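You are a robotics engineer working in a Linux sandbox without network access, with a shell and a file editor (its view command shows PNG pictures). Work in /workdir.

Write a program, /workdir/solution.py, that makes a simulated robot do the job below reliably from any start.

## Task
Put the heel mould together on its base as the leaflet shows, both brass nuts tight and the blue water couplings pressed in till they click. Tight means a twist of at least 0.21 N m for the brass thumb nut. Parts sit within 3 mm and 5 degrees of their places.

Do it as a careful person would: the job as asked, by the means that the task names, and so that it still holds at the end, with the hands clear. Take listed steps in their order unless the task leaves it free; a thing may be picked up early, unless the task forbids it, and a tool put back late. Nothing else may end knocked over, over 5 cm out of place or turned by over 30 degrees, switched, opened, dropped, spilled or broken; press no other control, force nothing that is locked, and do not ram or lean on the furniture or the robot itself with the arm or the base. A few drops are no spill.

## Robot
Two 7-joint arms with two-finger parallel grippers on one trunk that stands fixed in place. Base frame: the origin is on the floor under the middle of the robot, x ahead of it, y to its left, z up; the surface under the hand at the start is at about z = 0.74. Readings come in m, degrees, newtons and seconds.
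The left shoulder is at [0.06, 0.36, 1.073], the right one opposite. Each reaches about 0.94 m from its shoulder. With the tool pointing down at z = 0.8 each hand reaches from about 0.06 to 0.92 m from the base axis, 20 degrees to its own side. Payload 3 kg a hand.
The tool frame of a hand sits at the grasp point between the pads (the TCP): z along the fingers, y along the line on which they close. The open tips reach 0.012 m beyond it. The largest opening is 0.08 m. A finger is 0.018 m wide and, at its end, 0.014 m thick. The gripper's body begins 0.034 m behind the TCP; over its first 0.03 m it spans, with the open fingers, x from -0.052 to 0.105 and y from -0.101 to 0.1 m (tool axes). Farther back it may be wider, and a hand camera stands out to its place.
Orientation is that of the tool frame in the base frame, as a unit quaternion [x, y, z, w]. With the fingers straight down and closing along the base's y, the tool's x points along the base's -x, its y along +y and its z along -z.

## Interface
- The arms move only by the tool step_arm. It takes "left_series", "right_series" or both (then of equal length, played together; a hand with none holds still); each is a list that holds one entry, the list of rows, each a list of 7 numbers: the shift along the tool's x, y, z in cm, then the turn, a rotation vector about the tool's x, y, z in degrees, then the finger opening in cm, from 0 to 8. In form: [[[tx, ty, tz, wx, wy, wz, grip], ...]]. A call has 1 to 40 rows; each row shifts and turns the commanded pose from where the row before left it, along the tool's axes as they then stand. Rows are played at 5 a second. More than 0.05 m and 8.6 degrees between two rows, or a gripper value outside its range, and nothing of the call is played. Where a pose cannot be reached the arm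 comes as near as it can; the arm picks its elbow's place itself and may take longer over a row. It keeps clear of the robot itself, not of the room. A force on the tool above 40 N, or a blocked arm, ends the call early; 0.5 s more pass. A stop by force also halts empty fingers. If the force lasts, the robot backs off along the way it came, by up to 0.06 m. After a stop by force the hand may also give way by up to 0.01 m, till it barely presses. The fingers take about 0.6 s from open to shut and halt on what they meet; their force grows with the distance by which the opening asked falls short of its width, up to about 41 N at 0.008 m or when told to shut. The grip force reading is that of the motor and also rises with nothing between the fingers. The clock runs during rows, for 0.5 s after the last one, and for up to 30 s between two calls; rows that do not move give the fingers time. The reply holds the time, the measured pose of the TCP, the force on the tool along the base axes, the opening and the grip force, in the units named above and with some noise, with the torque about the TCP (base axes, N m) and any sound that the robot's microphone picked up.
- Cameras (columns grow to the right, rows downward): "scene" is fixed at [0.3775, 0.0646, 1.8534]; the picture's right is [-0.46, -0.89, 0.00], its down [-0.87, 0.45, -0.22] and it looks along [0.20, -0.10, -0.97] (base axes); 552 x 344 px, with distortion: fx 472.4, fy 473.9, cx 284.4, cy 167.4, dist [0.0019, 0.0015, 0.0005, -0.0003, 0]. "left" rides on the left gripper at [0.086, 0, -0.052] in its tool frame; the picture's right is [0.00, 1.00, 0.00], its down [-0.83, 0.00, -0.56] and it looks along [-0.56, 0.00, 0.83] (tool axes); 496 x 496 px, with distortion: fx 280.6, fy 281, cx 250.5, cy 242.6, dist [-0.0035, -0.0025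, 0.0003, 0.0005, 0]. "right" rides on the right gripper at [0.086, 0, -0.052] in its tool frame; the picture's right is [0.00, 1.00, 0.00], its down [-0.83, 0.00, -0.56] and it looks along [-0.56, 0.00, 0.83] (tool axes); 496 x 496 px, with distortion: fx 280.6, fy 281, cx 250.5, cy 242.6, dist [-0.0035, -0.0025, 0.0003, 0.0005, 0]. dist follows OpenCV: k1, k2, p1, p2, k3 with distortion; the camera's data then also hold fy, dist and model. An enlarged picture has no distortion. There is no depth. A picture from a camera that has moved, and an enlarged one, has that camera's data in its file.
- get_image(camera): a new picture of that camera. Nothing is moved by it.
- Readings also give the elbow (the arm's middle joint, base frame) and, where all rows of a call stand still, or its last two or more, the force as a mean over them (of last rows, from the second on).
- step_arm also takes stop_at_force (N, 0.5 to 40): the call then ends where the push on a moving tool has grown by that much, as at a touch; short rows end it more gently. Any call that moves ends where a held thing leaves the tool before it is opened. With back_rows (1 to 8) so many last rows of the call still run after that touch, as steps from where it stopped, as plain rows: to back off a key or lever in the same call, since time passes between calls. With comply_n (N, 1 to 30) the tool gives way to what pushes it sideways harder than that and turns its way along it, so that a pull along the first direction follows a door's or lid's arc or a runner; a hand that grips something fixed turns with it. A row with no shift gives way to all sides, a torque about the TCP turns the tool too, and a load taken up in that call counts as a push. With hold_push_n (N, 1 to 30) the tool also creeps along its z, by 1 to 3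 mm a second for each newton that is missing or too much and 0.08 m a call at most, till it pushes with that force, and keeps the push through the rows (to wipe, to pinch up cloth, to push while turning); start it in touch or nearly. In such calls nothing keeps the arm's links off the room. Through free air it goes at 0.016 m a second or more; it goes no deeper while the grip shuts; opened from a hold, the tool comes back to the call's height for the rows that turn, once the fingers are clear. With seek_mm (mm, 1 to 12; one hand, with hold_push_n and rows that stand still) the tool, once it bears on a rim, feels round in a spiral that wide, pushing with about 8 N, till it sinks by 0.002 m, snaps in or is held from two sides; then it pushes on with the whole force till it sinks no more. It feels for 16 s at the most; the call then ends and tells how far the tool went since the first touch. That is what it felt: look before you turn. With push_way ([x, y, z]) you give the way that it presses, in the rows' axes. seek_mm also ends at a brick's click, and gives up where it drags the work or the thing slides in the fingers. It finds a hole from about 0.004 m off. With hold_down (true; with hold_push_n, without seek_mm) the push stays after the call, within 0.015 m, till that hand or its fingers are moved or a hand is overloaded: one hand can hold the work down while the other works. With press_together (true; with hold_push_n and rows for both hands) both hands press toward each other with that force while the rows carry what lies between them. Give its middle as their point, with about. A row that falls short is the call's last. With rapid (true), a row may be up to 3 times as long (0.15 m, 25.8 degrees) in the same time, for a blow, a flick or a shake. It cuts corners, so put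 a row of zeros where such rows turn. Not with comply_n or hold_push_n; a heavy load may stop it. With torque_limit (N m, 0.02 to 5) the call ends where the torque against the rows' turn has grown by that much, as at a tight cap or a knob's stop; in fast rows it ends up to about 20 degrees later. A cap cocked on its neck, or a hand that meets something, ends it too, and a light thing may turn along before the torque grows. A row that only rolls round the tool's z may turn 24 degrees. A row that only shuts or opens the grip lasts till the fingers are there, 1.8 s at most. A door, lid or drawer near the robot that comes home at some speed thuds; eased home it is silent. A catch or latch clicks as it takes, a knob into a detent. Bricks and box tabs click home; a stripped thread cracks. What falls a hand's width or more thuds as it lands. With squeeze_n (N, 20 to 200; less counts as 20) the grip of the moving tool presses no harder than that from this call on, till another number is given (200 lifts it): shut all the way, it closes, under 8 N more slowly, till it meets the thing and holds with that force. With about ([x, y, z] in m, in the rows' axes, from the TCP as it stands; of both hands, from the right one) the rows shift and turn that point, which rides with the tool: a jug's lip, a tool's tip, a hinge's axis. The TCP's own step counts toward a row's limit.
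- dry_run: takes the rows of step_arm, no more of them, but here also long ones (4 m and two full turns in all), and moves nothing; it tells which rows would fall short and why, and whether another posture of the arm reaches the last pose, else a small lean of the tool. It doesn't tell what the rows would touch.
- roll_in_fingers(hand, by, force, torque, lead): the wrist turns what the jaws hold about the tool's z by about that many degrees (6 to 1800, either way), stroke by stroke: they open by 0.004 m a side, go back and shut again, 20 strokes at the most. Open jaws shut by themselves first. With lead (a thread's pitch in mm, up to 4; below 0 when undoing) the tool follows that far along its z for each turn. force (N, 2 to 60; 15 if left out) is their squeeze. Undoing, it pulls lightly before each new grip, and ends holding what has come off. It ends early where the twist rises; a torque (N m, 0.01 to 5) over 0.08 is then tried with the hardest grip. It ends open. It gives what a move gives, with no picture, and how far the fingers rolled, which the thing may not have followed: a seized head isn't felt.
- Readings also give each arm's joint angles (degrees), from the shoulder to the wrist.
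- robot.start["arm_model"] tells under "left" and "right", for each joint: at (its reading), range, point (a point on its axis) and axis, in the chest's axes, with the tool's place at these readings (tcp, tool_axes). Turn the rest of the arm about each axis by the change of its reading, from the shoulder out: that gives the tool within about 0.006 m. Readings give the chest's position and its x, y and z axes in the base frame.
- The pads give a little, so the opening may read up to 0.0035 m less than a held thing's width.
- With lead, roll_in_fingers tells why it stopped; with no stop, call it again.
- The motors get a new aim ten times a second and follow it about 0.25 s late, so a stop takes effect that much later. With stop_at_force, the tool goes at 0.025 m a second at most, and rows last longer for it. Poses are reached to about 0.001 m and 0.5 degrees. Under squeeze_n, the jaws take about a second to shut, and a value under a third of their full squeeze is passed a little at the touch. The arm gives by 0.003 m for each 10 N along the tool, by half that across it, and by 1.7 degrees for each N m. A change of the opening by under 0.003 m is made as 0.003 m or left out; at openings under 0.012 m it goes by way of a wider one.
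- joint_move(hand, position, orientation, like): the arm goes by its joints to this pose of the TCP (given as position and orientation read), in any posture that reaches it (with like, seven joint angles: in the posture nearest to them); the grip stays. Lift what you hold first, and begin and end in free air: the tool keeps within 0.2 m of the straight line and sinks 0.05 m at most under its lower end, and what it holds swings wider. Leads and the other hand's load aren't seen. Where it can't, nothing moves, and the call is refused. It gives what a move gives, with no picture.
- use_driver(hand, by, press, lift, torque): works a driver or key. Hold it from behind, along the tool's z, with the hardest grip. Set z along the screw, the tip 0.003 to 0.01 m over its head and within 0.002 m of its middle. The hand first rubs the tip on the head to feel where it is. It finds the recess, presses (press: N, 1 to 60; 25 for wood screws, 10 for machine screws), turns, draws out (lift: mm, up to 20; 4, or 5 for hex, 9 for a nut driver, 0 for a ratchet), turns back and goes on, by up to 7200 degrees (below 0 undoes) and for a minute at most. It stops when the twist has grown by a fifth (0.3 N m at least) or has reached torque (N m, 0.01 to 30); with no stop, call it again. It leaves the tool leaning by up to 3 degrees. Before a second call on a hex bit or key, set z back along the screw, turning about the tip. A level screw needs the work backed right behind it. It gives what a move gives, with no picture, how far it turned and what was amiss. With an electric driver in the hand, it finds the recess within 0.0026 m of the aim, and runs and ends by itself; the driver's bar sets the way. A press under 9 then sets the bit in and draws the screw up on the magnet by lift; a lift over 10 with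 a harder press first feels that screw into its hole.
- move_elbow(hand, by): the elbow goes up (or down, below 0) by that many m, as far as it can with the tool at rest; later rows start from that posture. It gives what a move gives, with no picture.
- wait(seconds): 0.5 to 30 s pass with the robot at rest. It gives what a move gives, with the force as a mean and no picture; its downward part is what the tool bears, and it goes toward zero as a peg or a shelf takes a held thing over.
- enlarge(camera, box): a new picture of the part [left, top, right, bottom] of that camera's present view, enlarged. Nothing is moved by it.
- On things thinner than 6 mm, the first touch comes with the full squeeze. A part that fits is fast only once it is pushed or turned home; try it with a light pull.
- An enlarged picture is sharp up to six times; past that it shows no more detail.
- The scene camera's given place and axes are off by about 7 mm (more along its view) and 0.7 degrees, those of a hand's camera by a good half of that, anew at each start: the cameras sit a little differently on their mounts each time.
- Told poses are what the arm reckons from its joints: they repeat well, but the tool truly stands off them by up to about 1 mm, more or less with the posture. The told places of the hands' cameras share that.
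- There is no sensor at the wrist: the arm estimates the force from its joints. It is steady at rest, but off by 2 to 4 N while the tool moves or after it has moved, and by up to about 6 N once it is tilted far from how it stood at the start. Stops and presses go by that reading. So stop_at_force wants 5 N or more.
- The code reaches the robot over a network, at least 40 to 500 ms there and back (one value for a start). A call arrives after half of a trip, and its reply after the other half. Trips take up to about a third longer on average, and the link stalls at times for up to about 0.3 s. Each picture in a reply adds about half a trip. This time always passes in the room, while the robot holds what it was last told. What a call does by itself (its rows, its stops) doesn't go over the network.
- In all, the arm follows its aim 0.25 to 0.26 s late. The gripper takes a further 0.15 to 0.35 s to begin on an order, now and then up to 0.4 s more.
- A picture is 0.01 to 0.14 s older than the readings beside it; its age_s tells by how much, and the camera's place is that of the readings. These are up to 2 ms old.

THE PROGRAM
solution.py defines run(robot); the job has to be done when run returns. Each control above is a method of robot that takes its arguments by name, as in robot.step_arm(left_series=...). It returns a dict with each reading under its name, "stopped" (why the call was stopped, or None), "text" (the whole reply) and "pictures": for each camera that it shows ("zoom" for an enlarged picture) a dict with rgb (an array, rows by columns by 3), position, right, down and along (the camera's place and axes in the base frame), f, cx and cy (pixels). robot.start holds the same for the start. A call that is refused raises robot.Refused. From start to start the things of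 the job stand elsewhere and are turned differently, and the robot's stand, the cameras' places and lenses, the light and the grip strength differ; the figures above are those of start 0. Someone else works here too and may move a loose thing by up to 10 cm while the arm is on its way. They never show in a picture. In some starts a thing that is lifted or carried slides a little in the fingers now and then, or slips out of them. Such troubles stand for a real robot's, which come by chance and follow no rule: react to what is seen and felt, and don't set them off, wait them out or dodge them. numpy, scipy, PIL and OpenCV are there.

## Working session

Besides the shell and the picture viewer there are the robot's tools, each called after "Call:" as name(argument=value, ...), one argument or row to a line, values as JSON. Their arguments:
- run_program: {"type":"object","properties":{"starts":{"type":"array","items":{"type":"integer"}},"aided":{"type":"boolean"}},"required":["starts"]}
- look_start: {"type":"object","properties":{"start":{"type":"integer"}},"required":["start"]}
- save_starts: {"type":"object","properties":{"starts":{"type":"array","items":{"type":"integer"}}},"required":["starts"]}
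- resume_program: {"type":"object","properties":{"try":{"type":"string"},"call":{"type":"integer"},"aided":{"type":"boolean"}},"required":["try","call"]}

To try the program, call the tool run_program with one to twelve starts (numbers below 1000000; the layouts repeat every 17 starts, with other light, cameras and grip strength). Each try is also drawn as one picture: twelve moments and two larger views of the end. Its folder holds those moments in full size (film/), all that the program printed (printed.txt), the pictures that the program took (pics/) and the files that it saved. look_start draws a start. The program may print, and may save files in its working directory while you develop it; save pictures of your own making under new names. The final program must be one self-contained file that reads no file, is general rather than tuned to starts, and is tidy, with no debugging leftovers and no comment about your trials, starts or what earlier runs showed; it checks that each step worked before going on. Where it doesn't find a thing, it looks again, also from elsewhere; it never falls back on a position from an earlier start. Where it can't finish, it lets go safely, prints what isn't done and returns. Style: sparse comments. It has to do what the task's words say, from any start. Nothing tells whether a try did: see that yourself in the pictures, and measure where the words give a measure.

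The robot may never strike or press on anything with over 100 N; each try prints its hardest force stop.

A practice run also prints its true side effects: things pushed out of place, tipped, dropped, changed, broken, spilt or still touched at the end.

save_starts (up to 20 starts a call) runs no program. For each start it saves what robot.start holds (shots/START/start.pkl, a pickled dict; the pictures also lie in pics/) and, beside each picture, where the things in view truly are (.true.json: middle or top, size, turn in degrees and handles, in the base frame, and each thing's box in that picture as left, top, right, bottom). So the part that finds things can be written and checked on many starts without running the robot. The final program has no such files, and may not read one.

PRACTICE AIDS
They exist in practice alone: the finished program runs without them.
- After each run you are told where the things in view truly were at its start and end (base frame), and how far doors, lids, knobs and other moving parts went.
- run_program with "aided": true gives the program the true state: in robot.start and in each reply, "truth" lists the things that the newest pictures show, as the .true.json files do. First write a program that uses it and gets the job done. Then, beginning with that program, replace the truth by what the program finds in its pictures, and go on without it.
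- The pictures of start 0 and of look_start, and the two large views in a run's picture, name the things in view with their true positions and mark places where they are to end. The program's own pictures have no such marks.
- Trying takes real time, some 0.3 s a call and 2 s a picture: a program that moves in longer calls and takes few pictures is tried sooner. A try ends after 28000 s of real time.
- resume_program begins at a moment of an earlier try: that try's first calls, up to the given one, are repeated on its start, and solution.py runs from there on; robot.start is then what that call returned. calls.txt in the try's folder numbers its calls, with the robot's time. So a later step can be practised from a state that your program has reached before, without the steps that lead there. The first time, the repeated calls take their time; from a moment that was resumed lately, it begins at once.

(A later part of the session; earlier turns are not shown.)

```bash
cd /workdir; cat src/g_work.py
```

```text
HAND = np.vstack([PALM, fingers(0, OPEN / 2, OPEN)])
TOUCH = 10
GIVE = 0.22 * MM
THREAD = 8 * MM


class Mover:
    """Moves the hands over the table and looks at things."""

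    def __init__(self, bench, arms):
        self.bench, self.arms = bench, arms
        self.move, self.held, self.unloads = None, None, 0

    @property
    def berth(self):
        """A missing part may lie on top of anything, so an empty hand keeps that much higher."""
        return 0.045 * bool(self.bench.missing() and not self.held)

    def routes(self, arm, start, target, load=None, but=()):
        """Ways over everything from one pose to another, straight or by the near side of the table; the best first."""
        relief, found = self.bench.relief(*but, least=0.05), []
        cloud = HAND if load is None else np.vstack([HAND, load])
        inward = [Pose(end.R, np.clip(end.p, (0.47, -0.45, 0), (0.5, 0.45, 9))) for end in (start, target)]
        for via in ([], inward[:1], inward[1:], inward):
            ends = [start, *via, target]
            R, p = stacked([start] + [pose for a, b in zip(ends, ends[1:]) for pose in arm.between(a, b, 0.012, 5)])
            lowest = floors(cloud, R, p, relief, (10,)).max() + 0.012 + self.berth
            for floor in lowest + 0.02 * np.arange(8):
                cost, forearm = arm.posture(R, np.maximum(p, (-9, -9, floor)))
                if headroom(forearm, relief).min() > 0:
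                    break
            cost = floor - self.berth - TABLE + 0.04 * len(via) + 0.3 * (cost.max() == np.inf)
            stops = [Pose(end.R, np.maximum(end.p, (-9, -9, floor))) for end in ends] + [target]
            if cost < 0.2 and not via:
                yield stops
            else:
                found.append((cost, stops))
        yield from (stops for _, stops in sorted(found, key=lambda pair: pair[0]))

    def over(self, pose, least=0.06, cloud=HAND):
        """The pose raised till the hand is clear of everything, however wide it opens."""
        floor = floors(cloud, *stacked([pose]), self.bench.relief(), (10,))[0, 0]
        return Pose(pose.R, (*pose.p[:2], max(pose.p[2] + least, floor + 0.012)))

    def intrusion(self, pose, opening, *but):
        """How far short of the pose the hand would be stopped, coming from above."""
        return floors(np.vstack([PALM, fingers(opening)]), *stacked([pose]), self.bench.relief(*but), (0,))[0, 0] - pose.p[2]

    def load(self, arm):
        return self.held(self.move.thing.shape.skin[:500]) if self.held and self.move.arm is arm else None

    def fly(self, arm, target):
        """Moves the hand over everything to a pose; gives whether it got there."""
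        if self.load(arm) is None and arm.grip < OPEN:
            self.drive(arm, self.over(arm.aim, 0), step=0.01)
            arm.grip = OPEN
        for stops in self.routes(arm, arm.aim, target, self.load(arm)):
            if arm.can(*stops):
                self.drive(arm, *[stop for stop in stops[:-1] for _ in range(3)], target, target)
                note_arm(arm)
                return np.linalg.norm(arm.pose.p - target.p) < 0.01 and np.linalg.norm(rotvec(arm.pose.R @ target.R.T)) < 0.07
        return False

    def park(self, arm):
        """Brings the hand home, and the arm back to an easy posture, which it loses over many moves."""
        arrived = np.linalg.norm(arm.pose.p - arm.home.p) < 0.02 or self.fly(arm, arm.home)
        if not arrived:
            self.drive(arm, Pose(arm.aim.R, np.maximum(arm.aim.p, (-9, -9, arm.home.p[2]))))
        if not arrived or arm.is_wound:
            note('  unwind', arm.side, arrived, arm.swivel, arm.read('joint angles').round())
            arm.unwind()
            self.check_hold(arm.state['stopped'])

    def travel(self, arm, target):
        for each in sorted(self.arms, key=lambda each: each is arm):
            if each is not arm or arm.is_wound and not self.held:
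                self.park(each)
        if not self.fly(arm, target):
            self.park(arm)
            if not self.fly(arm, target):
                raise Trouble(f'the {arm.side} hand finds no way')
        if arm.swivel > 20:
            note('  elbow', arm.side, arm.swivel)
            arm.act('move_elbow', by=0.3)
            note('  elbow now', arm.swivel, ((arm.pose.p - target.p) / MM).round(1))
            self.check_hold(arm.state['stopped'])

    def drive(self, arm, *stops, **options):
        """A move that may be stopped only by a touch that it feels for; gives whether it was."""
        stopped = arm.go(*stops, **options)['stopped']
        self.check_hold(stopped)
        if stopped and 'stop_at_force' not in options:
            raise Trouble(f'the {arm.side} hand was {stopped}')
        return bool(stopped)

    def check_hold(self, stopped):
        if stopped and 'as was asked' not in stopped: note('  STOP', stopped, self.move and self.move.arm.width, self.move and self.move.arm.pose.p.round(3), self.move and heard(self.move.arm))
        if self.held and ('left the tool' in str(stopped) or self.move.arm.width < 3 * MM):
            self.bench.leads.append((self.move.arm.pose @ self.held)(self.move.thing.shape.middle))
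            self.held = None
            raise Mishap(f'the {self.move.thing.shape.name} slipped out')

    def lower(self, arm, end, past=0.0, force=TOUCH, first=()):
        """Goes down to a pose, or till it touches; gives how far short of it the hand stays."""
        if headroom(arm.forearm + end.p - arm.pose.p, self.bench.relief()) < -4 * MM:
            raise Trouble(f'there is no room for the {arm.side} forearm')
        n = 0 if self.held else int((arm.aim.p[2] - end.p[2] - 0.01) / (5 * MM))
        if n < 2 or not self.drive(arm, end.shifted(0.01 * Z), step=5 * MM, stop_at_force=force):
            self.drive(arm, *first, end.shifted(-past * Z), step=2 * MM, stop_at_force=force)
        note('  lower', ((arm.pose.p - end.p) / MM).round(1), arm.read('ft_force').round(1), arm.state['stopped'], heard(arm))
        return arm.pose.p[2] - end.p[2]

    def peer(self, point, distance, span, count=2):
        """Pictures of a place from several sides."""
        relief, options, views = self.bench.relief(), [], []
        marks = point + square(span / MM / 4, span / MM / 8)
        marks[:, 2] += np.clip(5 * MM - relief.gap(marks), 0, None)
        for arm in self.arms:
            poses = [arm.aiming(point, distance * k, attitude(yaw, lean))
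                     for k in (1, 1.35) for yaw in range(0, 360, 30) for lean in (-12, 4, 20)]
            R, p = stacked(poses)
            low = floors(HAND[::3], R, p, relief, (15,))[:, 0] + max(0.02, 0.01 + self.berth) > p[:, 2]
            for pose, cost in zip(poses, np.where(low, np.inf, reach_cost(arm, R, p, relief))):
                way = pose(arm.lens.p) - point
                hidden = (relief.gap(marks[:, None] + unit(point + way - marks)[:, None] * RAY[10:, None]) < 0).any(1).mean()
                options.append([cost + 6 * hidden + 3 * np.linalg.norm(way) / distance + arm.effort(pose), arm, pose, way])
        for _ in range(count + 4):
            cost, arm, pose, way = min(options, key=lambda option: option[0])
            if cost == np.inf or len(views) == count:
                break
            for option in options:
                option[0] += 4 * ramp(angle(option[3], way), 50, 5)
            with contextlib.suppress(Trouble):
                self.travel(arm, pose)
                views.append(arm.look(point, span))
        return views

    def close_views(self, shape, point):
        return self.peer(point, 0.17, 2 * shape.radius + 0.07, 3)

    def confirm(self, arm, thing, leeway=1):
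        """Fits a thing anew from where the hand hovers, and in doubt from more sides; gives how it has shifted, if only a little."""
        shape, old, hover = thing.shape, squared(thing.shape, thing.pose), arm.aim
        span = 2 * shape.radius + 0.04
        views = [arm.look(thing.middle, span)]
        verdict, pose = self.bench.refit(thing, views)
        shot(views[0], [(shape, pose)], 'confirm')
        note('  confirm', *verdict, *shape.apart(pose, old))
        sure = shape.alike(pose, old) and verdict.edges > 0.6 or lies_flat(shape, pose) and verdict.edges > 0.78
        if shape is not PLATE and (not sure or views[0].find(pose(shape.skin[:100]))[2].mean() < 0.7):
            views += self.peer(thing.middle, 0.17, span + 0.03)
            verdict, pose = self.bench.refit(thing, views)
            shot(views[-1], [(shape, pose)], 'confirm2')
            note('  confirm again', *verdict, *shape.apart(pose, old))
        if not verdict.firm:
            self.bench.lose(thing)
            raise Mishap(f'the {shape.name} is not where it was')
        thing.pose = shape.nearest(squared(shape, pose), old)
        if not shape.alike(thing.pose, old, leeway):
            raise Mishap(f'the {shape.name} lies otherwise than thought')
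        if len(views) > 1:
            self.travel(arm, hover)
        return thing.pose @ old.inv()


class Worker(Mover):
    """Handles single parts and keeps the bench up to date."""

    def take(self, move):
        arm, thing = move.arm, move.thing
        self.travel(arm, self.over(move.grasp))
        grasp, width = self.confirm(arm, thing, 2.4) @ move.grasp, np.ptp(move.held(thing.shape.skin)[:, 1])
        if np.linalg.norm(grasp.p - move.grasp.p) > 2.5 * MM and self.intrusion(grasp, move.opening, thing) > 0:
            raise Mishap(f'the {thing.shape.name} lies too near something else')
        routes = self.routes(arm, grasp, move.goal.pose @ move.held.inv(), move.held(thing.shape.skin[:500]), (thing,))
        if not any(arm.can(grasp, *stops) for stops in routes):
            raise Trouble('the move is out of reach')
        arm.grip = move.opening
        self.drive(arm, *[self.over(grasp)] * 4)
        if self.lower(arm, grasp) > 2.5 * MM:
            raise Trouble(f'something is in the way of the {thing.shape.name}')
        held = move.held.shifted(((arm.pose.inv() @ grasp @ move.held).p - move.held.p) * (1, 0, 1))
        arm.open(0)
        note('  shut', arm.width / MM, width / MM, arm.read('gripper_force'))
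        if not 0.6 * width < arm.width < move.opening - 3 * MM:
            if arm.width < 3 * MM:
                self.bench.doubt(thing)
            arm.open(move.opening)
            raise Trouble(f'the grip on the {thing.shape.name} failed')
        self.bench.things.remove(thing)
        thing.pose, self.move, self.held, self.unloads = arm.pose @ held, move, held, 0
        self.drive(arm, grasp.shifted(0.03 * Z), step=4 * MM)
        if self.bench.rim[cell_of(thing.middle)] < 0.11:
            self.leave_rim(arm)

    def leave_rim(self, arm):
        """Draws the held part inward low over the table, since near the edge a fall would end on the floor."""
        relief, rim, ways = self.bench.relief(), self.bench.rim, []
        cloud = np.vstack([PALM, fingers(arm.width), self.load(arm)])
        for degrees in range(0, 360, 20):
            R, p = stacked([arm.aim.shifted(far * level(degrees)) for far in np.linspace(0, 0.15, 16)])
            p[:, 2] = max(floors(cloud, R, p, relief, (10,)).max() + 0.01, p[0, 2])
            cost = 1.5 * (p[0, 2] - arm.aim.p[2]) + rim[cell_of(p[0])] - rim[cell_of(p[-1])] + reach_cost(arm, R, p, relief).max() / 200
            ways.append((cost, [Pose(R[0], p[i]) for i in (0, 0, -1)]))
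        cost, stops = min(ways, key=lambda way: way[0])
        note('  rim', cost, rim[cell_of(stops[0].p)], rim[cell_of(stops[-1].p)], (stops[0].p[2] - arm.aim.p[2]) / MM)
        if cost < 0 and arm.can(*stops):
            self.drive(arm, *stops, step=0.02)

    def in_hand(self):
        """Sees how the part sits in the fingers; in doubt, against more than one background."""
        arm, shape = self.move.arm, self.move.thing.shape
        tool, start, views = arm.pose, arm.pose @ self.held, []
        for rise in (0, 0.035, 0.08):
            if rise:
                self.drive(arm, *[tool.shifted(rise * (Z - X / 2))] * 3, step=0.02)
            views.append(arm.look((arm.pose @ self.held)(shape.middle), 2 * shape.radius + 0.025))
            views[-1].told = tool @ arm.pose.inv() @ views[-1].told
            pose = refine(shape, start, views, Relief.BARE, (1, 1, 1, 0.4, 0.6, 0.4), axes=tool.R)
            edges = judge(shape, pose, views, Relief.BARE).edges
            if edges > 0.8:
                break
        else:
            steps, tries = grid(range(-12, 13), [0], range(-12, 13)) @ tool.R.T * MM, []
            for degrees in range(-27, 28, 3):
                turned = start.turned(turn(tool.R[:, 1], degrees), tool(PAD))
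                score = scan(shape, turned, steps, views, Relief.BARE, 100) - 5 * np.linalg.norm(steps, axis=1)
                tries.append((score.max() - abs(degrees) / 500, turned.shifted(steps[score.argmax()])))
            for _, rough in sorted(tries, key=lambda t: -t[0])[:4]:
                other = refine(shape, rough, views, Relief.BARE, (2, 1, 2, 0.5, 3, 0.5), axes=tool.R)
                if judge(shape, other, views, Relief.BARE).edges > edges + 0.05:
                    edges, pose = judge(shape, other, views, Relief.BARE).edges, other
        shot(views[-1], [(shape, pose)], 'hand')
        note('  in hand', edges, len(views), ((pose(shape.middle) - start(shape.middle)) @ tool.R / MM).round(1), np.degrees(rotvec(pose.R @ start.R.T) @ tool.R).round(1))
        if edges > 0.45:
            self.held = tool.inv() @ pose

    def bring(self, shift):
        """Carries the held part to a place near its goal, and checks the hold on the way."""
        arm, goal = self.move.arm, self.move.goal
        self.travel(arm, self.over((goal.pose @ self.held.inv()).shifted(shift), 0, self.load(arm)).shifted(0.035 * Z))
        self.in_hand()
        end = goal.pose @ self.held.inv()
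        if self.intrusion(end, arm.width + 2 * MM) > 4 * MM:
            raise Trouble(f'the {self.move.thing.shape.name} has slid too far in the fingers')
        hover = end.shifted(shift)
        self.drive(arm, Pose(hover.R, np.maximum(hover.p, (-9, -9, arm.aim.p[2]))), hover, hover, step=0.014, bend=4)

    def host_shift(self, arm, slot):
        """How far a slot seems to lie from where it is thought to be; the held part's look shares that error."""
        shape, host, view = self.move.thing.shape, self.bench.all(slot.host)[0], arm.view(5, 5, 490, 490)
        for piece in shape.pieces:
            view.cover(view.camera.local((arm.pose @ self.held)(piece)))
        relief = self.bench.solids(host)
        pose = refine(host.shape, host.pose, [view], relief, (1, 1, 0.3, 0.05, 0.05, 0.1), (1.5, 1, 0.6))
        shot(view, [(host.shape, pose)], 'host')
        note('  host', judge(host.shape, pose, [view], relief).edges, ((pose(slot.local.p) - host.pose(slot.local.p)) / MM).round(1))
        if judge(host.shape, pose, [view], relief).edges > 0.45:
            return pose(slot.local.p) - host.pose(slot.local.p)
        return arm.pose.R[:, 1] * self.held(shape.middle)[1]

    def insert(self):
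        """Brings the held part into its slot."""
        arm, goal, slot = self.move.arm, self.move.goal, self.move.goal.slot
        aside = self.bench.all(slot.host)[0].pose.R @ slot.aside
        hover, gate = aside + (slot.entry + 0.012) * Z, (0.017 if aside.any() else slot.entry + 3 * MM) * Z
        for radius in (1.5, 2.5, 1.5):
            self.bring(hover)
            seat = goal.settled.shifted(self.host_shift(arm, slot)) @ self.held.inv()
            self.drive(arm, *[seat.shifted(hover)] * 3, step=5 * MM)
            if self.lower(arm, seat.shifted(aside + gate)) < 2 * MM:
                arm.aim = arm.pose
                if self.feel_in(arm, seat, seat.shifted(gate), radius * MM):
                    if aside.any():
                        snug = Pose(seat.R, (*(seat.p - aside / 2)[:2], arm.pose.p[2] + MM))
                        self.drive(arm, snug, step=MM, stop_at_force=TOUCH)
                    return
            self.drive(arm, Pose(seat.R, (*arm.pose.p[:2], seat.p[2] + hover[2])), step=4 * MM)
        raise Trouble(f'the {slot.name} does not go in')

    def feel_in(self, arm, seat, gate, radius):
        """Lowers the part into its slot, a nut only onto its thread; where it catches, pushes harder, then tries all round."""
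        goal = self.move.goal
        short, past = (THREAD * Z, 0) if goal.slot.shape is NUT else (goal.pose.p - goal.settled.p, 2 * MM)
        enough = max(short[2] + 1.5 * MM, goal.slot.tight)
        self.lower(arm, seat.shifted(short), 1.5 * MM, first=[gate] * 2)
        for degrees in (None, 0, 180, 60, 240, 120, 300):
            high = arm.pose.p[2] - seat.p[2]
            if high < enough:
                return True
            if degrees is None:
                self.lower(arm, seat.shifted(short), 2 * past, 2 * TOUCH)
            else:
                aim = seat.shifted(radius * level(degrees))
                self.drive(arm, arm.pose.shifted(4 * MM * Z), *[aim.shifted((high + 4 * MM) * Z)] * 2)
                self.lower(arm, aim.shifted(short), past, 1.5 * TOUCH)
        return arm.pose.p[2] - seat.p[2] < max(enough, min(goal.slot.entry / 2, 6 * MM))

    def push(self, arm, force):
        """Presses down till the hand sinks no more. Under load it strays aside and cants the part, so it yields to that force;
        gives how far it has yielded."""
        shifts, snaps = [np.zeros(3)], arm.snaps
        for _ in range(6):
            before = arm.pose.p
            arm.press(force, shifts[-1])
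            shifts.append(np.clip(GIVE * arm.read('ft_force'), -2 * MM, 2 * MM) * (1, 1, 0))
            note('  push', ((arm.pose.p - before) / MM).round(1), arm.read('ft_force').round(1), arm.read('moment').round(2), arm.state['stopped'], heard(arm))
            if arm.snaps > snaps or before[2] - arm.pose.p[2] < 0.6 * MM and np.linalg.norm(shifts[-1]) < 0.5 * MM:
                break
        return sum(shifts[:-1])

    def tighten(self, arm):
        """Screws the nut down; it is tight once the twist has stopped the wrist, and at once stops it again."""
        stops = 0
        for _ in range(6):
            reply = arm.act('roll_in_fingers', by=1800, force=60, torque=0.3, lead=1.25)
            note('  roll', (arm.pose.p / MM).round(1), reply['stopped'], heard(arm), arm.state['clock'])
            stops = stops * (reply['fingers rolled'] < 120) + 1 if 'torque asked' in str(reply['stopped']) else 0
            if stops == 2:
                break
        arm.grip = arm.width
        return stops == 2

    def set_down(self, goal):
        self.bring(0.04 * Z)
        if self.lower(self.move.arm, goal.pose @ self.held.inv(), 1.5 * MM) > 0.01:
            raise Trouble('the place on the table is not free')
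        self.let_go(goal.settled)

    def abandon(self, spot):
        """Puts the held part down as it comes, with the fingers straight down."""
        arm, thing = self.move.arm, self.move.thing
        R, cloud = attitude(heading(spot - arm.shoulder[:2])), np.vstack([HAND, self.load(arm)])
        target = Pose(R, (*(spot - (R @ self.held(thing.shape.middle))[:2]), TABLE))
        self.travel(arm, self.over(target, 0, cloud).shifted(0.02 * Z))
        self.lower(arm, target.shifted(-(cloud @ R[2]).min() * Z), 1.5 * MM)
        self.let_go(arm.pose @ self.held)
        self.bench.lose(thing)

    def let_go(self, pose):
        """Opens a little and rises; the part is taken to be at the pose."""
        arm, thing = self.move.arm, self.move.thing
        thing.pose, self.held = pose, None
        self.bench.things.append(thing)
        if arm.grip == 0:
            arm.open(max(arm.width, np.ptp(self.move.held(thing.shape.skin)[:, 1])) + 5 * MM)
        self.withdraw(arm)

    def withdraw(self, arm):
        self.drive(arm, arm.pose.shifted(0.02 * Z), step=4 * MM)
        self.drive(arm, self.over(arm.aim, 0.035))
        arm.open(OPEN)

    def transfer(self, move):
        arm, thing, goal = move.arm, move.thing, move.goal
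        note('==', thing.shape.name, thing.middle.round(3), 'to', goal.slot.name if goal.slot else goal.pose.p.round(3), arm.side, move.cost, desc(move.grasp), '>', desc(goal.pose @ move.held.inv()), 'clock', arm.state['clock'])
        if self.held:
            self.move = move
        else:
            self.take(move)
        if goal.slot is None:
            self.set_down(goal)
            with contextlib.suppress(Trouble):
                self.confirm(arm, thing)
            return
        snaps = arm.snaps
        self.insert()
        thing.slot, thing.tries = goal.slot, 0
        if goal.slot.tight and thing.shape is not NUT:
            arm.press(1, -self.push(arm, 25))
            note('  eased', (arm.pose.p / MM).round(1), arm.read('ft_force').round(1), arm.state['stopped'])
        thing.fast = self.tighten(arm) if thing.shape is NUT else arm.snaps > snaps or thing.shape is not COUPLING
        self.let_go(goal.settled)
        self.inspect(arm, thing)

    def inspect(self, arm, thing):
        """Sees whether a part sits in its slot, and how high; if not, it is noted where it is, or lost."""
        shape, span = thing.shape, 2 * thing.shape.radius + 0.04
        views = [arm.look(thing.middle, span)]
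        edges, pose = self.bench.seating(thing, views)
        if edges < 0.6 or not shape.alike(pose.shifted((thing.pose.p - pose.p) * Z * bool(thing.slot.tight)), thing.pose, 0.8):
            views += self.peer(thing.middle, 0.15 + shape.radius, span)
            edges, pose = self.bench.seating(thing, views)
        off, tilt = pose(shape.middle) - thing.middle, shape.apart(pose, thing.pose)[1]
        thing.high = max(off[2], 0.0)
        thing.done = thing.fast and thing.high < (1.2 if shape is SPRUE and not thing.tries else 2) * MM and tilt < 3.5
        if edges < 0.48:
            self.bench.lose(thing)
            raise Trouble(f'the {thing.slot.name} is not seen in its place')
        if np.linalg.norm(off[:2]) > 2.5 * MM or not (thing.done or thing.slot.tight or thing.tries < 1 and shape is not CAVITY):
            thing.pose, thing.slot, thing.done = pose, None, False
            raise Trouble(f'the {shape.name} does not sit right')

    def secure(self, thing):
        """Screws or presses home a part that is in its slot but not known to be fast."""
        nut, tight, top = thing.shape is NUT, thing.slot.tight, thing.pose((0, 0, thing.shape.hull[:, 2].max()))
        note('== secure', thing.slot.name, thing.high / MM, thing.tries)
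        tip, relief = (0, 0, 0) if nut else (4.5 * MM, 0, 0.012), self.bench.relief(thing)
        seats = [Pose(R, top - R @ tip) for R in map(attitude, range(0, 360, 30))]
        R, p = stacked(seats)
        hindered = np.clip(floors(fingers(0.04 * nut), R, p, relief, (1,))[:, 0] - p[:, 2], 0, None) / MM
        options = [(cost + arm.effort(seat), arm, seat) for arm in self.arms
                   for seat, cost in zip(seats, hindered + reach_cost(arm, R, p, relief))]
        _, arm, seat = min(options, key=lambda option: option[0])
        self.travel(arm, self.over(seat, 0.035 + thing.high))
        thing.tries += 1
        if nut:
            arm.open(0.04)
            self.lower(arm, seat.shifted(thing.high * Z))
            thing.fast = self.tighten(arm)
            self.withdraw(arm)
        elif tight or thing.high > 2 * MM:
            snaps = arm.snaps
            arm.open(0)
            self.lower(arm, seat, 1.5 * MM)
            yielded = self.push(arm, 28 if tight else 15)
            if tight and (arm.pose.p[2] > seat.p[2] + 2 * MM or not thing.fast and arm.snaps == snaps):
                inward = unit((arm.shoulder - seat.p) * (1, 1, 0))
                self.drive(arm, arm.aim.shifted(7 * MM * (0.22 * inward - Z)), step=MM, stop_at_force=20)
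                note('  hard', ((arm.pose.p - seat.p) / MM).round(1), arm.read('ft_force').round(1))
            arm.press(1, -yielded)
            thing.fast = thing.fast or arm.snaps > snaps
            self.withdraw(arm)
        self.inspect(arm, thing)

    def pull(self, thing, pull):
        arm, way = pull.arm, pull.end.p - pull.start.p
        note('== pull', thing.shape.name, thing.middle.round(3), arm.side, pull.opening, desc(pull.start), (way / MM).round(1))
        self.travel(arm, self.over(pull.start))
        self.confirm(arm, thing)
        if not arm.can(pull.start, pull.end, self.over(pull.end)):
            raise Trouble(f'the {thing.shape.name} is out of reach')
        arm.open(pull.opening)
        if self.lower(arm, pull.start) > 3 * MM:
            raise Trouble(f'something is in the way at the {thing.shape.name}')
        thing.pose = thing.pose.shifted(0.75 * way * (1, 1, 0))
        self.bench.lose(thing)
        self.drive(arm, pull.start.shifted(way * Z), pull.end, pull.end, step=4 * MM if thing.shape is PLATE else 2 * MM, stop_at_force=25)
        note('  pulled', ((arm.pose.p - pull.end.p) / MM).round(1), arm.read('ft_force'), arm.state['stopped'])
        clear = arm.pose.shifted(-2 * MM * unit(way) * (thing.shape is PLATE))
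        self.drive(arm, clear, clear, clear.shifted(0.03 * Z), step=4 * MM)
```

```bash
cd /workdir; cat src/f_plan.py
```

```text
PAD = np.array([0, 0, 3.3 * MM])
LEANS = (0, *(k * lean for lean in (8, 15, 20, 25, 30, 35, 40, 43, 46, 50, 55, 60) for k in (1, -1)))
SKEWS = (0, -12, 12, -23, 23, -34, 34)
PLATE_LINE = 0.095
Goal = collections.namedtuple('Goal', 'cost pose settled slot')
Grips = collections.namedtuple('Grips', 'least arm pose opening R p cost')
Move = collections.namedtuple('Move', 'cost thing arm grasp held opening goal')
Pull = collections.namedtuple('Pull', 'cost arm opening start end')


def hand_cloud():
    """Points on the shut fingers and on the rest of the hand."""
    clouds = []
    for i, piece in enumerate(hand_pieces(0)):
        pitch, hull = (3 if i in (0, 2) else 5 if i < 8 else 14) * MM, ConvexHull(piece)
        points = []
        for triangle in piece[hull.simplices[hull.equations[:, 2] > -0.5]]:
            n = int(np.linalg.norm(triangle - np.roll(triangle, 1, 0), axis=1).max() / pitch * 1.5) + 1
            points.append(np.array([(a, b, n - a - b) for a in range(n + 1) for b in range(n + 1 - a)]) / n @ triangle)
        points = np.vstack(points)
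        clouds.append(np.vstack([piece[hull.vertices], points[np.unique(np.round(points / pitch), axis=0, return_index=True)[1]]]))
    return np.vstack(clouds[:4]), np.vstack(clouds[4:])


FINGERS, PALM = hand_cloud()


def fingers(*openings):
    return np.vstack([FINGERS + np.outer(np.sign(FINGERS[:, 1] + 1e-6 * (np.arange(len(FINGERS)) - len(FINGERS) / 2)), Y) * opening / 2
                      for opening in openings])


def stacked(poses):
    return np.array([pose.R for pose in poses]), np.array([pose.p for pose in poses])


def floors(points, R, p, relief, margins):
    """For many poses of a cloud: how low each can come from above, for each margin (mm) around the things."""
    _, first, back = np.unique(np.round(np.c_[R[:, :, :2].reshape(-1, 6) * 200, p[:, :2] / (0.5 * MM)]).astype(int), axis=0,
                               return_index=True, return_inverse=True)
    points, found = points.astype(np.float32), []
    for i in np.array_split(first, len(first) // 40 + 1):
        cloud = points @ np.swapaxes(R[i], 1, 2).astype(np.float32) + (p[i] * (1, 1, 0)).astype(np.float32)[:, None]
        cells = relief.cells(cloud)
        found.append(np.transpose([(relief.grown(m)[cells] - cloud[..., 2]).max(1, initial=-1) for m in margins]))
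    return TABLE + np.vstack(found)[back.ravel()]


def crowding(points, R, p, relief, cost):
    """Adds to the cost of each pose how close the cloud comes to things; inf where it does not pass."""
    cost = cost.copy()
    for cloud in points[::12], points:
        alive = np.flatnonzero(cost < np.inf)
        if len(alive):
            tight = floors(cloud, R[alive], p[alive], relief, (1, 3, 6)) > p[alive, 2:] - 1.3 * MM
            cost[alive] += np.where(tight[:, 0], np.inf, tight[:, 1:] @ (1.0, 0.4) * (cloud is points))
    return cost


def headroom(forearm, relief):
    return np.minimum(relief.gap(forearm, 28) - 0.058, relief.gap(forearm, 52) - 0.03).min(-1)


def reach_cost(arm, R, p, relief):
    cost, forearm = arm.posture(R, p)
    return np.where(headroom(forearm, relief) < 0, np.inf, cost)


def closing_ways(shape, pose):
    """Directions, level or nearly, in which the jaws might close on the part."""
    axis = pose.R[:, 2]
    if shape.period:
        ways = [*pose.R.T, *-pose.R.T]
    elif abs(axis[2]) > 0.99:
        ways = [level(degrees) for degrees in range(0, 360, 15)]
    else:
        ways = [turn(axis, degrees) @ unit(np.cross(axis, Z)) for degrees in range(0, 360, 15)]
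        ways += [level(heading(axis) + degrees) for degrees in range(0, 360, 15) if degrees % 180 != 90 and shape.radius < 0.022]
    return [way for way in ways if abs(way[2]) < 0.35]


@functools.lru_cache(500)
def pad_places(shape, attitude_):
    """For a part in this attitude, its centre at the origin and the jaws closing along y: the width, and rows of
    a lean, a place of the pads and a cost. A small part with no faces square to the jaws is simply pinched."""
    R = np.reshape(attitude_, (3, 3))
    skin, normals, extra = (shape.skin - shape.centre) @ R.T, shape.normals @ R[1], 0
    along, rows, full = skin[:, 1], [], None
    faces = [skin[(k * along > (k * along).max() - 0.8 * MM) & (k * normals > 0.98) & (np.abs(skin[:, 0]) < 0.05)] for k in (1, -1)]
    if not min(map(len, faces)):
        faces, extra = [grid(*[(-2 * MM, 0, 2 * MM)] * 3)], 4
    if np.ptp(along) > 0.062 or extra and shape.radius > 0.022:
        return 0, np.zeros((0, 5))
    lo, hi = np.vstack(faces).min(0), np.vstack(faces).max(0)
    offsets = np.arange(-13, 14) * 3 * MM
    pads = grid(offsets[(offsets > lo[0] - 5 * MM) & (offsets < hi[0] + 5 * MM)], [(along.max() + along.min()) / 2],
                np.arange(hi[2] + 8 * MM, max(lo[2] - 4 * MM, hi[2] - 0.04), -1.5 * MM))
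    for lean in LEANS:
        borne = np.min([(np.abs((face - pads[:, None]) @ attitude(0, lean)[:, ::2]) < 7.8 * MM).all(2).sum(1) for face in faces], 0)
        full = full or max(1, 0.85 * borne.max())
        cost = extra + 2 * (1 - np.minimum(borne / full, 1)) + abs(lean) / 25 + 0.5 * (lean != 0) + np.abs(pads[:, 0]) / shape.play
        rows.append(np.c_[np.full(len(pads), lean), pads, cost][borne > 0.3 * full])
    return np.ptp(along), np.vstack(rows)


def holds(shape, pose):
    """Tool poses that hold the part, with their costs, by the width that they close on."""
    found = collections.defaultdict(list)
    for way in closing_ways(shape, pose):
        across = unit(np.cross(way, Z))
        frame = Pose(np.c_[across, way, np.cross(across, way)], pose(shape.centre))
        R = frame.R.T @ pose.R
        width, rows = pad_places(shape, tuple(np.round(R if shape.period else swing(Z, R[:, 2]), 3).ravel() + 0.0))
        if len(rows):
            R = frame.R @ Rotation.from_rotvec(np.outer(np.radians(rows[:, 0]), Y)).as_matrix() @ DOWN
            found[round(width / 0.002) * 0.002].append((R, frame(rows[:, 1:4]) - R @ PAD, rows[:, 4] + 3 * abs(way[2])))
    return {width: [np.concatenate(column) for column in zip(*groups)] for width, groups in found.items()}


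def tippings(shape, R, axis):
    """Turns about a level axis after which the part can be let go: the turn, that at which it settles, and a cost."""
    degrees, hull = np.arange(-200, 201), (shape.hull - shape.centre) @ R.T
    height = -(np.outer(np.cos(np.radians(degrees)), hull @ Z) + np.outer(np.sin(np.radians(degrees)), hull @ np.cross(Z, axis))).min(1)
    bends = np.diff(np.sign(np.diff(height)))
    crests = np.r_[-200, degrees[1:-1][bends < 0], 200]
    for rest in degrees[1:-1][(bends > 0) & (np.abs(degrees[1:-1]) < 135) & (np.abs(degrees[1:-1]) > 5)]:
        toward = (rest - crests) * np.sign(rest)
        for short in (0, 8, 14, 20, 28):
            if short == 0 or short < toward[toward > 0].min() - 9:
                yield rest - np.sign(rest) * short, rest, short / 12 + 6 * (np.abs(toward).min() < 11)


class Planner:
    def __init__(self, bench, arms):
        self.bench, self.arms, self.failed = bench, arms, []

    def grudge(self, R, p):
        """The cost of being near tool poses that have failed."""
        return sum(penalty * (np.linalg.norm(p - pose.p, axis=1) < 0.02) * ramp((R * pose.R).sum((1, 2)), 2.8, 2.98)
                   for pose, penalty in self.failed)

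    def grips(self, thing, without=(), suits=None, skews=(0,), room=7 * MM):
        """Batches of ways to take a thing, the likeliest first. Jaws that come at a skew turn a block square as they shut,
        which gains reach but does only for moving it about."""
        shape, lying, batches = thing.shape, squared(thing.shape, thing.pose), []
        around, including = self.bench.relief(thing, *without), self.bench.relief(*without)
        for skew in skews:
            pose = lying.turned(turn(Z, skew), lying(shape.centre))
            for width, (R, p, cost) in holds(shape, pose).items():
                face = np.ptp(pose(shape.skin) @ unit(np.cross(R[0, :, 1], Z)))
                opening = max(width, np.ptp(lying(shape.skin) @ R[0, :, 1])) + room
                keep = suits(np.swapaxes(R, 1, 2) @ pose.R) if suits else np.ones(len(R), bool)
                if keep.any() and opening < OPEN and abs(skew) < 0.56 * heading((width, face)):
                    R, p, cost = R[keep], p[keep], cost[keep] + self.grudge(R[keep], p[keep]) + abs(skew) / 10
                    for arm in self.arms:
                        total = cost + reach_cost(arm, R, p, including)
                        order = np.argsort(total, kind='stable')[:(total < np.inf).sum()]
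                        batches += [(Grips(total[i[0]], arm, pose, opening, R[i], p[i], total[i]), width)
                                    for i in np.split(order, 150 * 2 ** np.arange(10)) if len(i)]
        for grips, width in sorted(batches, key=lambda batch: batch[0].least):
            cost = crowding(fingers(grips.opening, width), grips.R, grips.p, around, grips.cost)
            cost = crowding(PALM, grips.R, grips.p, including, cost)
            yield grips._replace(R=grips.R[cost < np.inf], p=grips.p[cost < np.inf], cost=cost[cost < np.inf])

    def moves(self, thing, goals, batches):
        """For each goal that the thing can be taken to in one grip, the best such move; the best of all comes first."""
        if not goals:
            return []
        relief, found = self.bench.relief(thing), {}
        (goal_R, goal_p), extra = stacked([goal.pose for goal in goals]), np.array([goal.cost for goal in goals])
        for least, arm, pose, opening, R, p, cost in batches:
            if found and least > min(move.cost for move in found.values()) - extra.min():
                break
            turns = goal_R @ pose.R.T
            z, y = (turns[:, 2] @ R[:, :, k].T for k in (2, 1))
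            to, by = np.nonzero((z < -0.48) & (np.abs(y) < 0.36))
            if len(to):
                width = np.ptp(pose(thing.shape.skin) @ R[0, :, 1])
                there = turns[to] @ R[by], np.einsum('nij,nj->ni', turns[to], p[by] - pose.p) + goal_p[to]
                total = cost[by] + extra[to] + reach_cost(arm, *there, relief) + self.grudge(*there) + 0.4 * ramp(there[0][:, 0, 0], -1, 1)
                total = crowding(PALM, *there, relief, crowding(fingers(width + 5 * MM, width), *there, relief, total))
                order = np.argsort(total)[:(total < np.inf).sum()]
                for i in order[np.unique(to[order], return_index=True)[1]]:
                    if to[i] not in found or total[i] < found[to[i]].cost:
                        grasp = Pose(R[by[i]], p[by[i]])
                        found[to[i]] = Move(total[i], thing, arm, grasp, grasp.inv() @ pose, opening, goals[to[i]])
        return sorted(found.values(), key=lambda move: move.cost)

    def into(self, thing, slots):
        """Moves that take a thing straight to one of the slots."""
        goals = [Goal(0.25 * short, pose.shifted(short * MM * Z), pose, slot) for slot in slots
                 for pose in thing.shape.copies(self.bench.place_of(slot)) for short in slot.shorts]
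        most = np.cos(np.radians(1 if thing.shape is NUT else 61))
        return self.moves(thing, goals, self.grips(thing, suits=lambda held: (-held[:, 2, 2] > most) & (np.abs(held[:, 1, 2]) < 0.1)))

    def spots(self, thing, most):
        """Roomy places on the table within easy reach, with their costs."""
        rim = self.bench.rim
        room = cv2.distanceTransform((self.bench.relief(thing).map[::2, ::2] == 0).astype(np.uint8), cv2.DIST_L2, 5) * CELL
        x, y = np.indices(room.shape) * CELL + np.reshape(Relief.LOW, (2, 1, 1))
        merit = np.minimum(room, 0.13) / 0.03 - np.hypot((x - 0.45) / 0.14, y / 0.2) ** 2 - 3 * ramp(rim, 0.12, 0.04)
        merit = ((merit + 20) * (rim > 0.04) * (room > min(thing.shape.radius, 0.03) + 0.02)).astype(np.float32)
        found = []
        while len(found) < most and merit.max() > 0:
            cell = np.unravel_index(merit.argmax(), merit.shape)
            found.append((np.array([x[cell], y[cell]]), (24.4 - merit[cell]) / 2))
            merit[np.hypot(x - x[cell], y - y[cell]) < 0.06] = 0
        return found

    def free_places(self, thing, turns, most):
        """Goals on free parts of the table. turns: the attitude in which it is let go, that in which it settles, and a cost."""
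        shape, goals = thing.shape, []
        for (spot, price), (R, settled, cost) in itertools.product(self.spots(thing, most), turns):
            for yaw in range(0, 360, 15 if len(turns) < 9 else 45):
                goals.append(Goal(price + cost, *(shape.resting(turn(Z, yaw) @ each, spot, TABLE) for each in (R, settled)), None))
        if not goals:
            return []
        R, p = stacked([goal.pose for goal in goals])
        close = floors(shape.skin[:300], R, p, self.bench.relief(thing), (12, 30, 50)) > p[:, 2:] + 2 * MM
        return [goal._replace(cost=goal.cost + 1.5 * near.sum()) for goal, near in zip(goals, close)
                if not near[0] and self.bench.top[cell_of(goal.pose(shape.skin[:60]))].all()]

    def resting_places(self, thing):
        """Those where it lies as it does now; if it is tilted, in one of the two nearest ways of resting."""
        R = squared(thing.shape, thing.pose).R
        rests = laid(thing.shape, R)
        turns = [(rests[0], rests[0], 0)]
        if angle(rests[0][2], R[2]) > 5:
            turns = [(rest, rest, 1 - rest[2, 2]) for rest in rests[:1 if thing.shape is PLATE else 2]] + [(R, rests[0], 8)]
        return self.free_places(thing, turns, 12 if thing.shape is PLATE else 5)

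    def aside(self, thing):
        goals = self.resting_places(thing)
        moves = self.moves(thing, goals, self.grips(thing))
        if thing.shape in (CAVITY, LOCK) and (not moves or moves[0].cost > 8):
            moves = self.moves(thing, goals, self.grips(thing, skews=SKEWS))
        return moves

    def aside_snugly(self, thing):
        """The same with jaws that are hardly wider than the thing."""
        return self.moves(thing, self.resting_places(thing), self.grips(thing, room=4 * MM))

    def tipped(self, thing):
        """Moves onto the table after which a thing stands more nearly upright."""
        shape, pose = thing.shape, squared(thing.shape, thing.pose)
        ways = [way for way in closing_ways(shape, pose) if 0 <= heading(way) + 1 < 180 and abs(way @ pose.R[:, 2]) + abs(way[2]) < 0.05]
        turns = [(turn(way, at) @ pose.R, turn(way, rest) @ pose.R, cost) for way in ways
                 for at, rest, cost in tippings(shape, pose.R, way) if (turn(way, rest) @ pose.R)[2, 2] > pose.R[2, 2] + 0.5]
        return self.moves(thing, self.free_places(thing, turns, 3), self.grips(thing))

    def unloading(self, move, held):
        """Moves that put down the part in the hand: where it came from if it stood firm there, or on a free spot."""
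        thing = move.thing
        back = Goal(0 if lies_flat(thing.shape, thing.pose) or thing.pose.R[2, 2] > 0.99 else 12, thing.pose, thing.pose, None)
        grips = Grips(0, move.arm, thing.pose, move.opening, *stacked([thing.pose @ held.inv()]), np.zeros(1))
        return self.moves(thing, [back] + self.resting_places(thing), [grips])

    def by_way_of_table(self, thing, slots):
        """Moves onto the table from where the thing can be taken to a slot, or else is more nearly upright or can be tipped so."""
        start, found, lying = thing.pose, [], thing.pose.R[2, 2] < 0.9
        for moves in self.tipped(thing) if lying else [], self.aside(thing):
            tried, good = set(), 0
            for move in sorted(moves, key=lambda move: move.cost - 2 * move.goal.settled.R[2, 2]):
                settled = move.goal.settled
                key = (*np.round(settled(thing.shape.middle)[:2], 2), *np.round(1.5 * settled.R[:, 2]))
                if key not in tried and len(tried) < (8 if found else 20) and good < 3:
                    tried.add(key)
                    thing.pose = settled
                    onward = self.into(thing, slots)
                    if onward or settled.R[2, 2] > start.R[2, 2] + 0.4 or lying and not found and self.tipped(thing):
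                        found.append(move._replace(cost=move.cost + (onward[0].cost if onward else 50 - 20 * settled.R[2, 2])))
                    thing.pose, good = start, good + bool(onward)
        return sorted(found, key=lambda move: move.cost)

    def can_take(self, thing, without=()):
        return any(len(grips.cost) for grips in self.grips(thing, without, skews=SKEWS if thing.shape in (CAVITY, LOCK) else (0,)))

    def drags(self, thing):
        """Ways to draw a part out of a tight place, with the shut fingertips pressed on its top."""
        skin, around = thing.pose(thing.shape.skin), self.bench.relief(thing)
        room = cv2.distanceTransform((around.map < (thing.height + 3) * MM).astype(np.uint8), cv2.DIST_L2, 5)
        ways = square(32, 2)
        along = np.array([room[around.cells(skin[:200] + share * ways[:, None])] for share in np.linspace(0, 1, 7)]).clip(0, 30)
        gain = along[-1].min(1) + along[-1].mean(1) - along[0].min() - along[0].mean() - np.linalg.norm(ways, axis=1) / 0.02
        gain[((along == 0).mean(2) > (along[0] == 0).mean() + 0.02).any(0)] = 0
        way, crest = ways[gain.argmax()], skin[skin[:, 2] > skin[:, 2].max() - MM]
        marks = crest.mean(0) + np.vstack([np.zeros(3), *(0.6 * thing.shape.radius * level(degrees) for degrees in range(0, 360, 60))])
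        crests, starts, costs = np.unique(crest[np.linalg.norm(crest - marks[:, None], axis=2).argmin(1)], axis=0), [], []
        for point, yaw, lean in itertools.product(crests, range(0, 360, 15), (0, 20, -20, 35, -35, 46, -46)):
            R = attitude(yaw, lean)
            for tip in grid([-8.8 * np.sign(R[2, 0])] if lean else (-6, 0, 6), range(-9, 10, 3 + 6 * bool(lean)), [12]) * MM:
                starts.append(Pose(R, point - R @ tip))
                costs.append(abs(lean) / 10 + np.linalg.norm(point - marks[0]) / 0.005 - R @ tip @ unit(way) / 0.01)
        (R, p), found = stacked(starts), []
        for arm in self.arms if gain.max() > 1.5 else ():
            cost = costs + reach_cost(arm, R, p, around)
            for share in (0, 0.5, 1):
                cost = crowding(np.vstack([fingers(0), PALM]), R, p + share * way, around, cost)
            found += [Pull(cost[i], arm, 0, starts[i], starts[i].shifted(way - 3 * MM * Z)) for i in np.flatnonzero(cost < np.inf)]
        return sorted(found, key=lambda pull: pull.cost)

    def pulls(self, plate):
        """Ways to draw the plate toward the base, with fingers behind its edge or behind one of its rings."""
        base, found = self.bench.base.pose, []
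        pose = base.inv() @ PLATE.nearest(plate.pose, base)
        around, including = self.bench.relief(plate), self.bench.relief()
        hooks = [(OPEN, 0.026, 3 * MM, 12 * MM, np.arange(-6, 7) * 0.015), (0, 0.026, 3 * MM, 12 * MM, np.arange(-8, 9) * 0.015),
                 (0, 0.009, 15 * MM, 19 * MM, np.array([-PORT_Y, PORT_Y]) * MM)]

        def behind(along):
            return pose((0, along, 0))[0] - PLATE_LINE
        for (opening, catch, low, high, places), yaw, lean in itertools.product(hooks, (0, 180), LEANS):
            R, tips, stops, cost = attitude(yaw, lean), fingers(opening), [], []
            height = low - (tips @ R[2]).min()
            x = PLATE_LINE + catch - (tips @ R[0])[tips @ R[2] + height < high].min()
            for along in places:
                feet = along + np.array([-1, 1]) * (opening / 2 + 7 * MM)
                if abs(along) < opening / 2 - 5 * MM:
                    stop, gain = 0, behind(0) + abs(behind(feet[0]) - behind(feet[1]))
                else:
                    inner, gain = min(feet, key=abs), min((behind(np.sign(along) * 0.143) + 0.014) / 2, behind(0))
                    stop = behind(inner) - gain * (1 + abs(inner) / 0.143)
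                back = max(map(behind, feet)) + 5 * MM
                stops.append([(x + way, pose((0, along, 0))[1], height) for way in (back, (back + stop) / 2, stop)])
                cost.append(abs(lean) / 25 + abs(along) / 0.05 + (opening == 0) + low / 0.005 - gain / 0.005 if gain > 3 * MM else np.inf)
            stops, Rs, sink = base(stops), np.tile(base.R @ R, (len(stops), 1, 1)), -3.5 * MM * (low > 0.01) * Z
            for arm in self.arms:
                total = np.array(cost)
                for i, relief in enumerate((including, around, around)):
                    total = total + reach_cost(arm, Rs, stops[:, i], relief) * (i == 0 or 1e-9)
                    total = crowding(np.vstack([tips, PALM]), Rs, stops[:, i], relief, total)
                found += [Pull(total[i], arm, opening, Pose(Rs[i], stops[i, 0] + sink), Pose(Rs[i], stops[i, 2] + sink))
                          for i in np.flatnonzero(total < np.inf)]
        return sorted(found, key=lambda pull: pull.cost)
```

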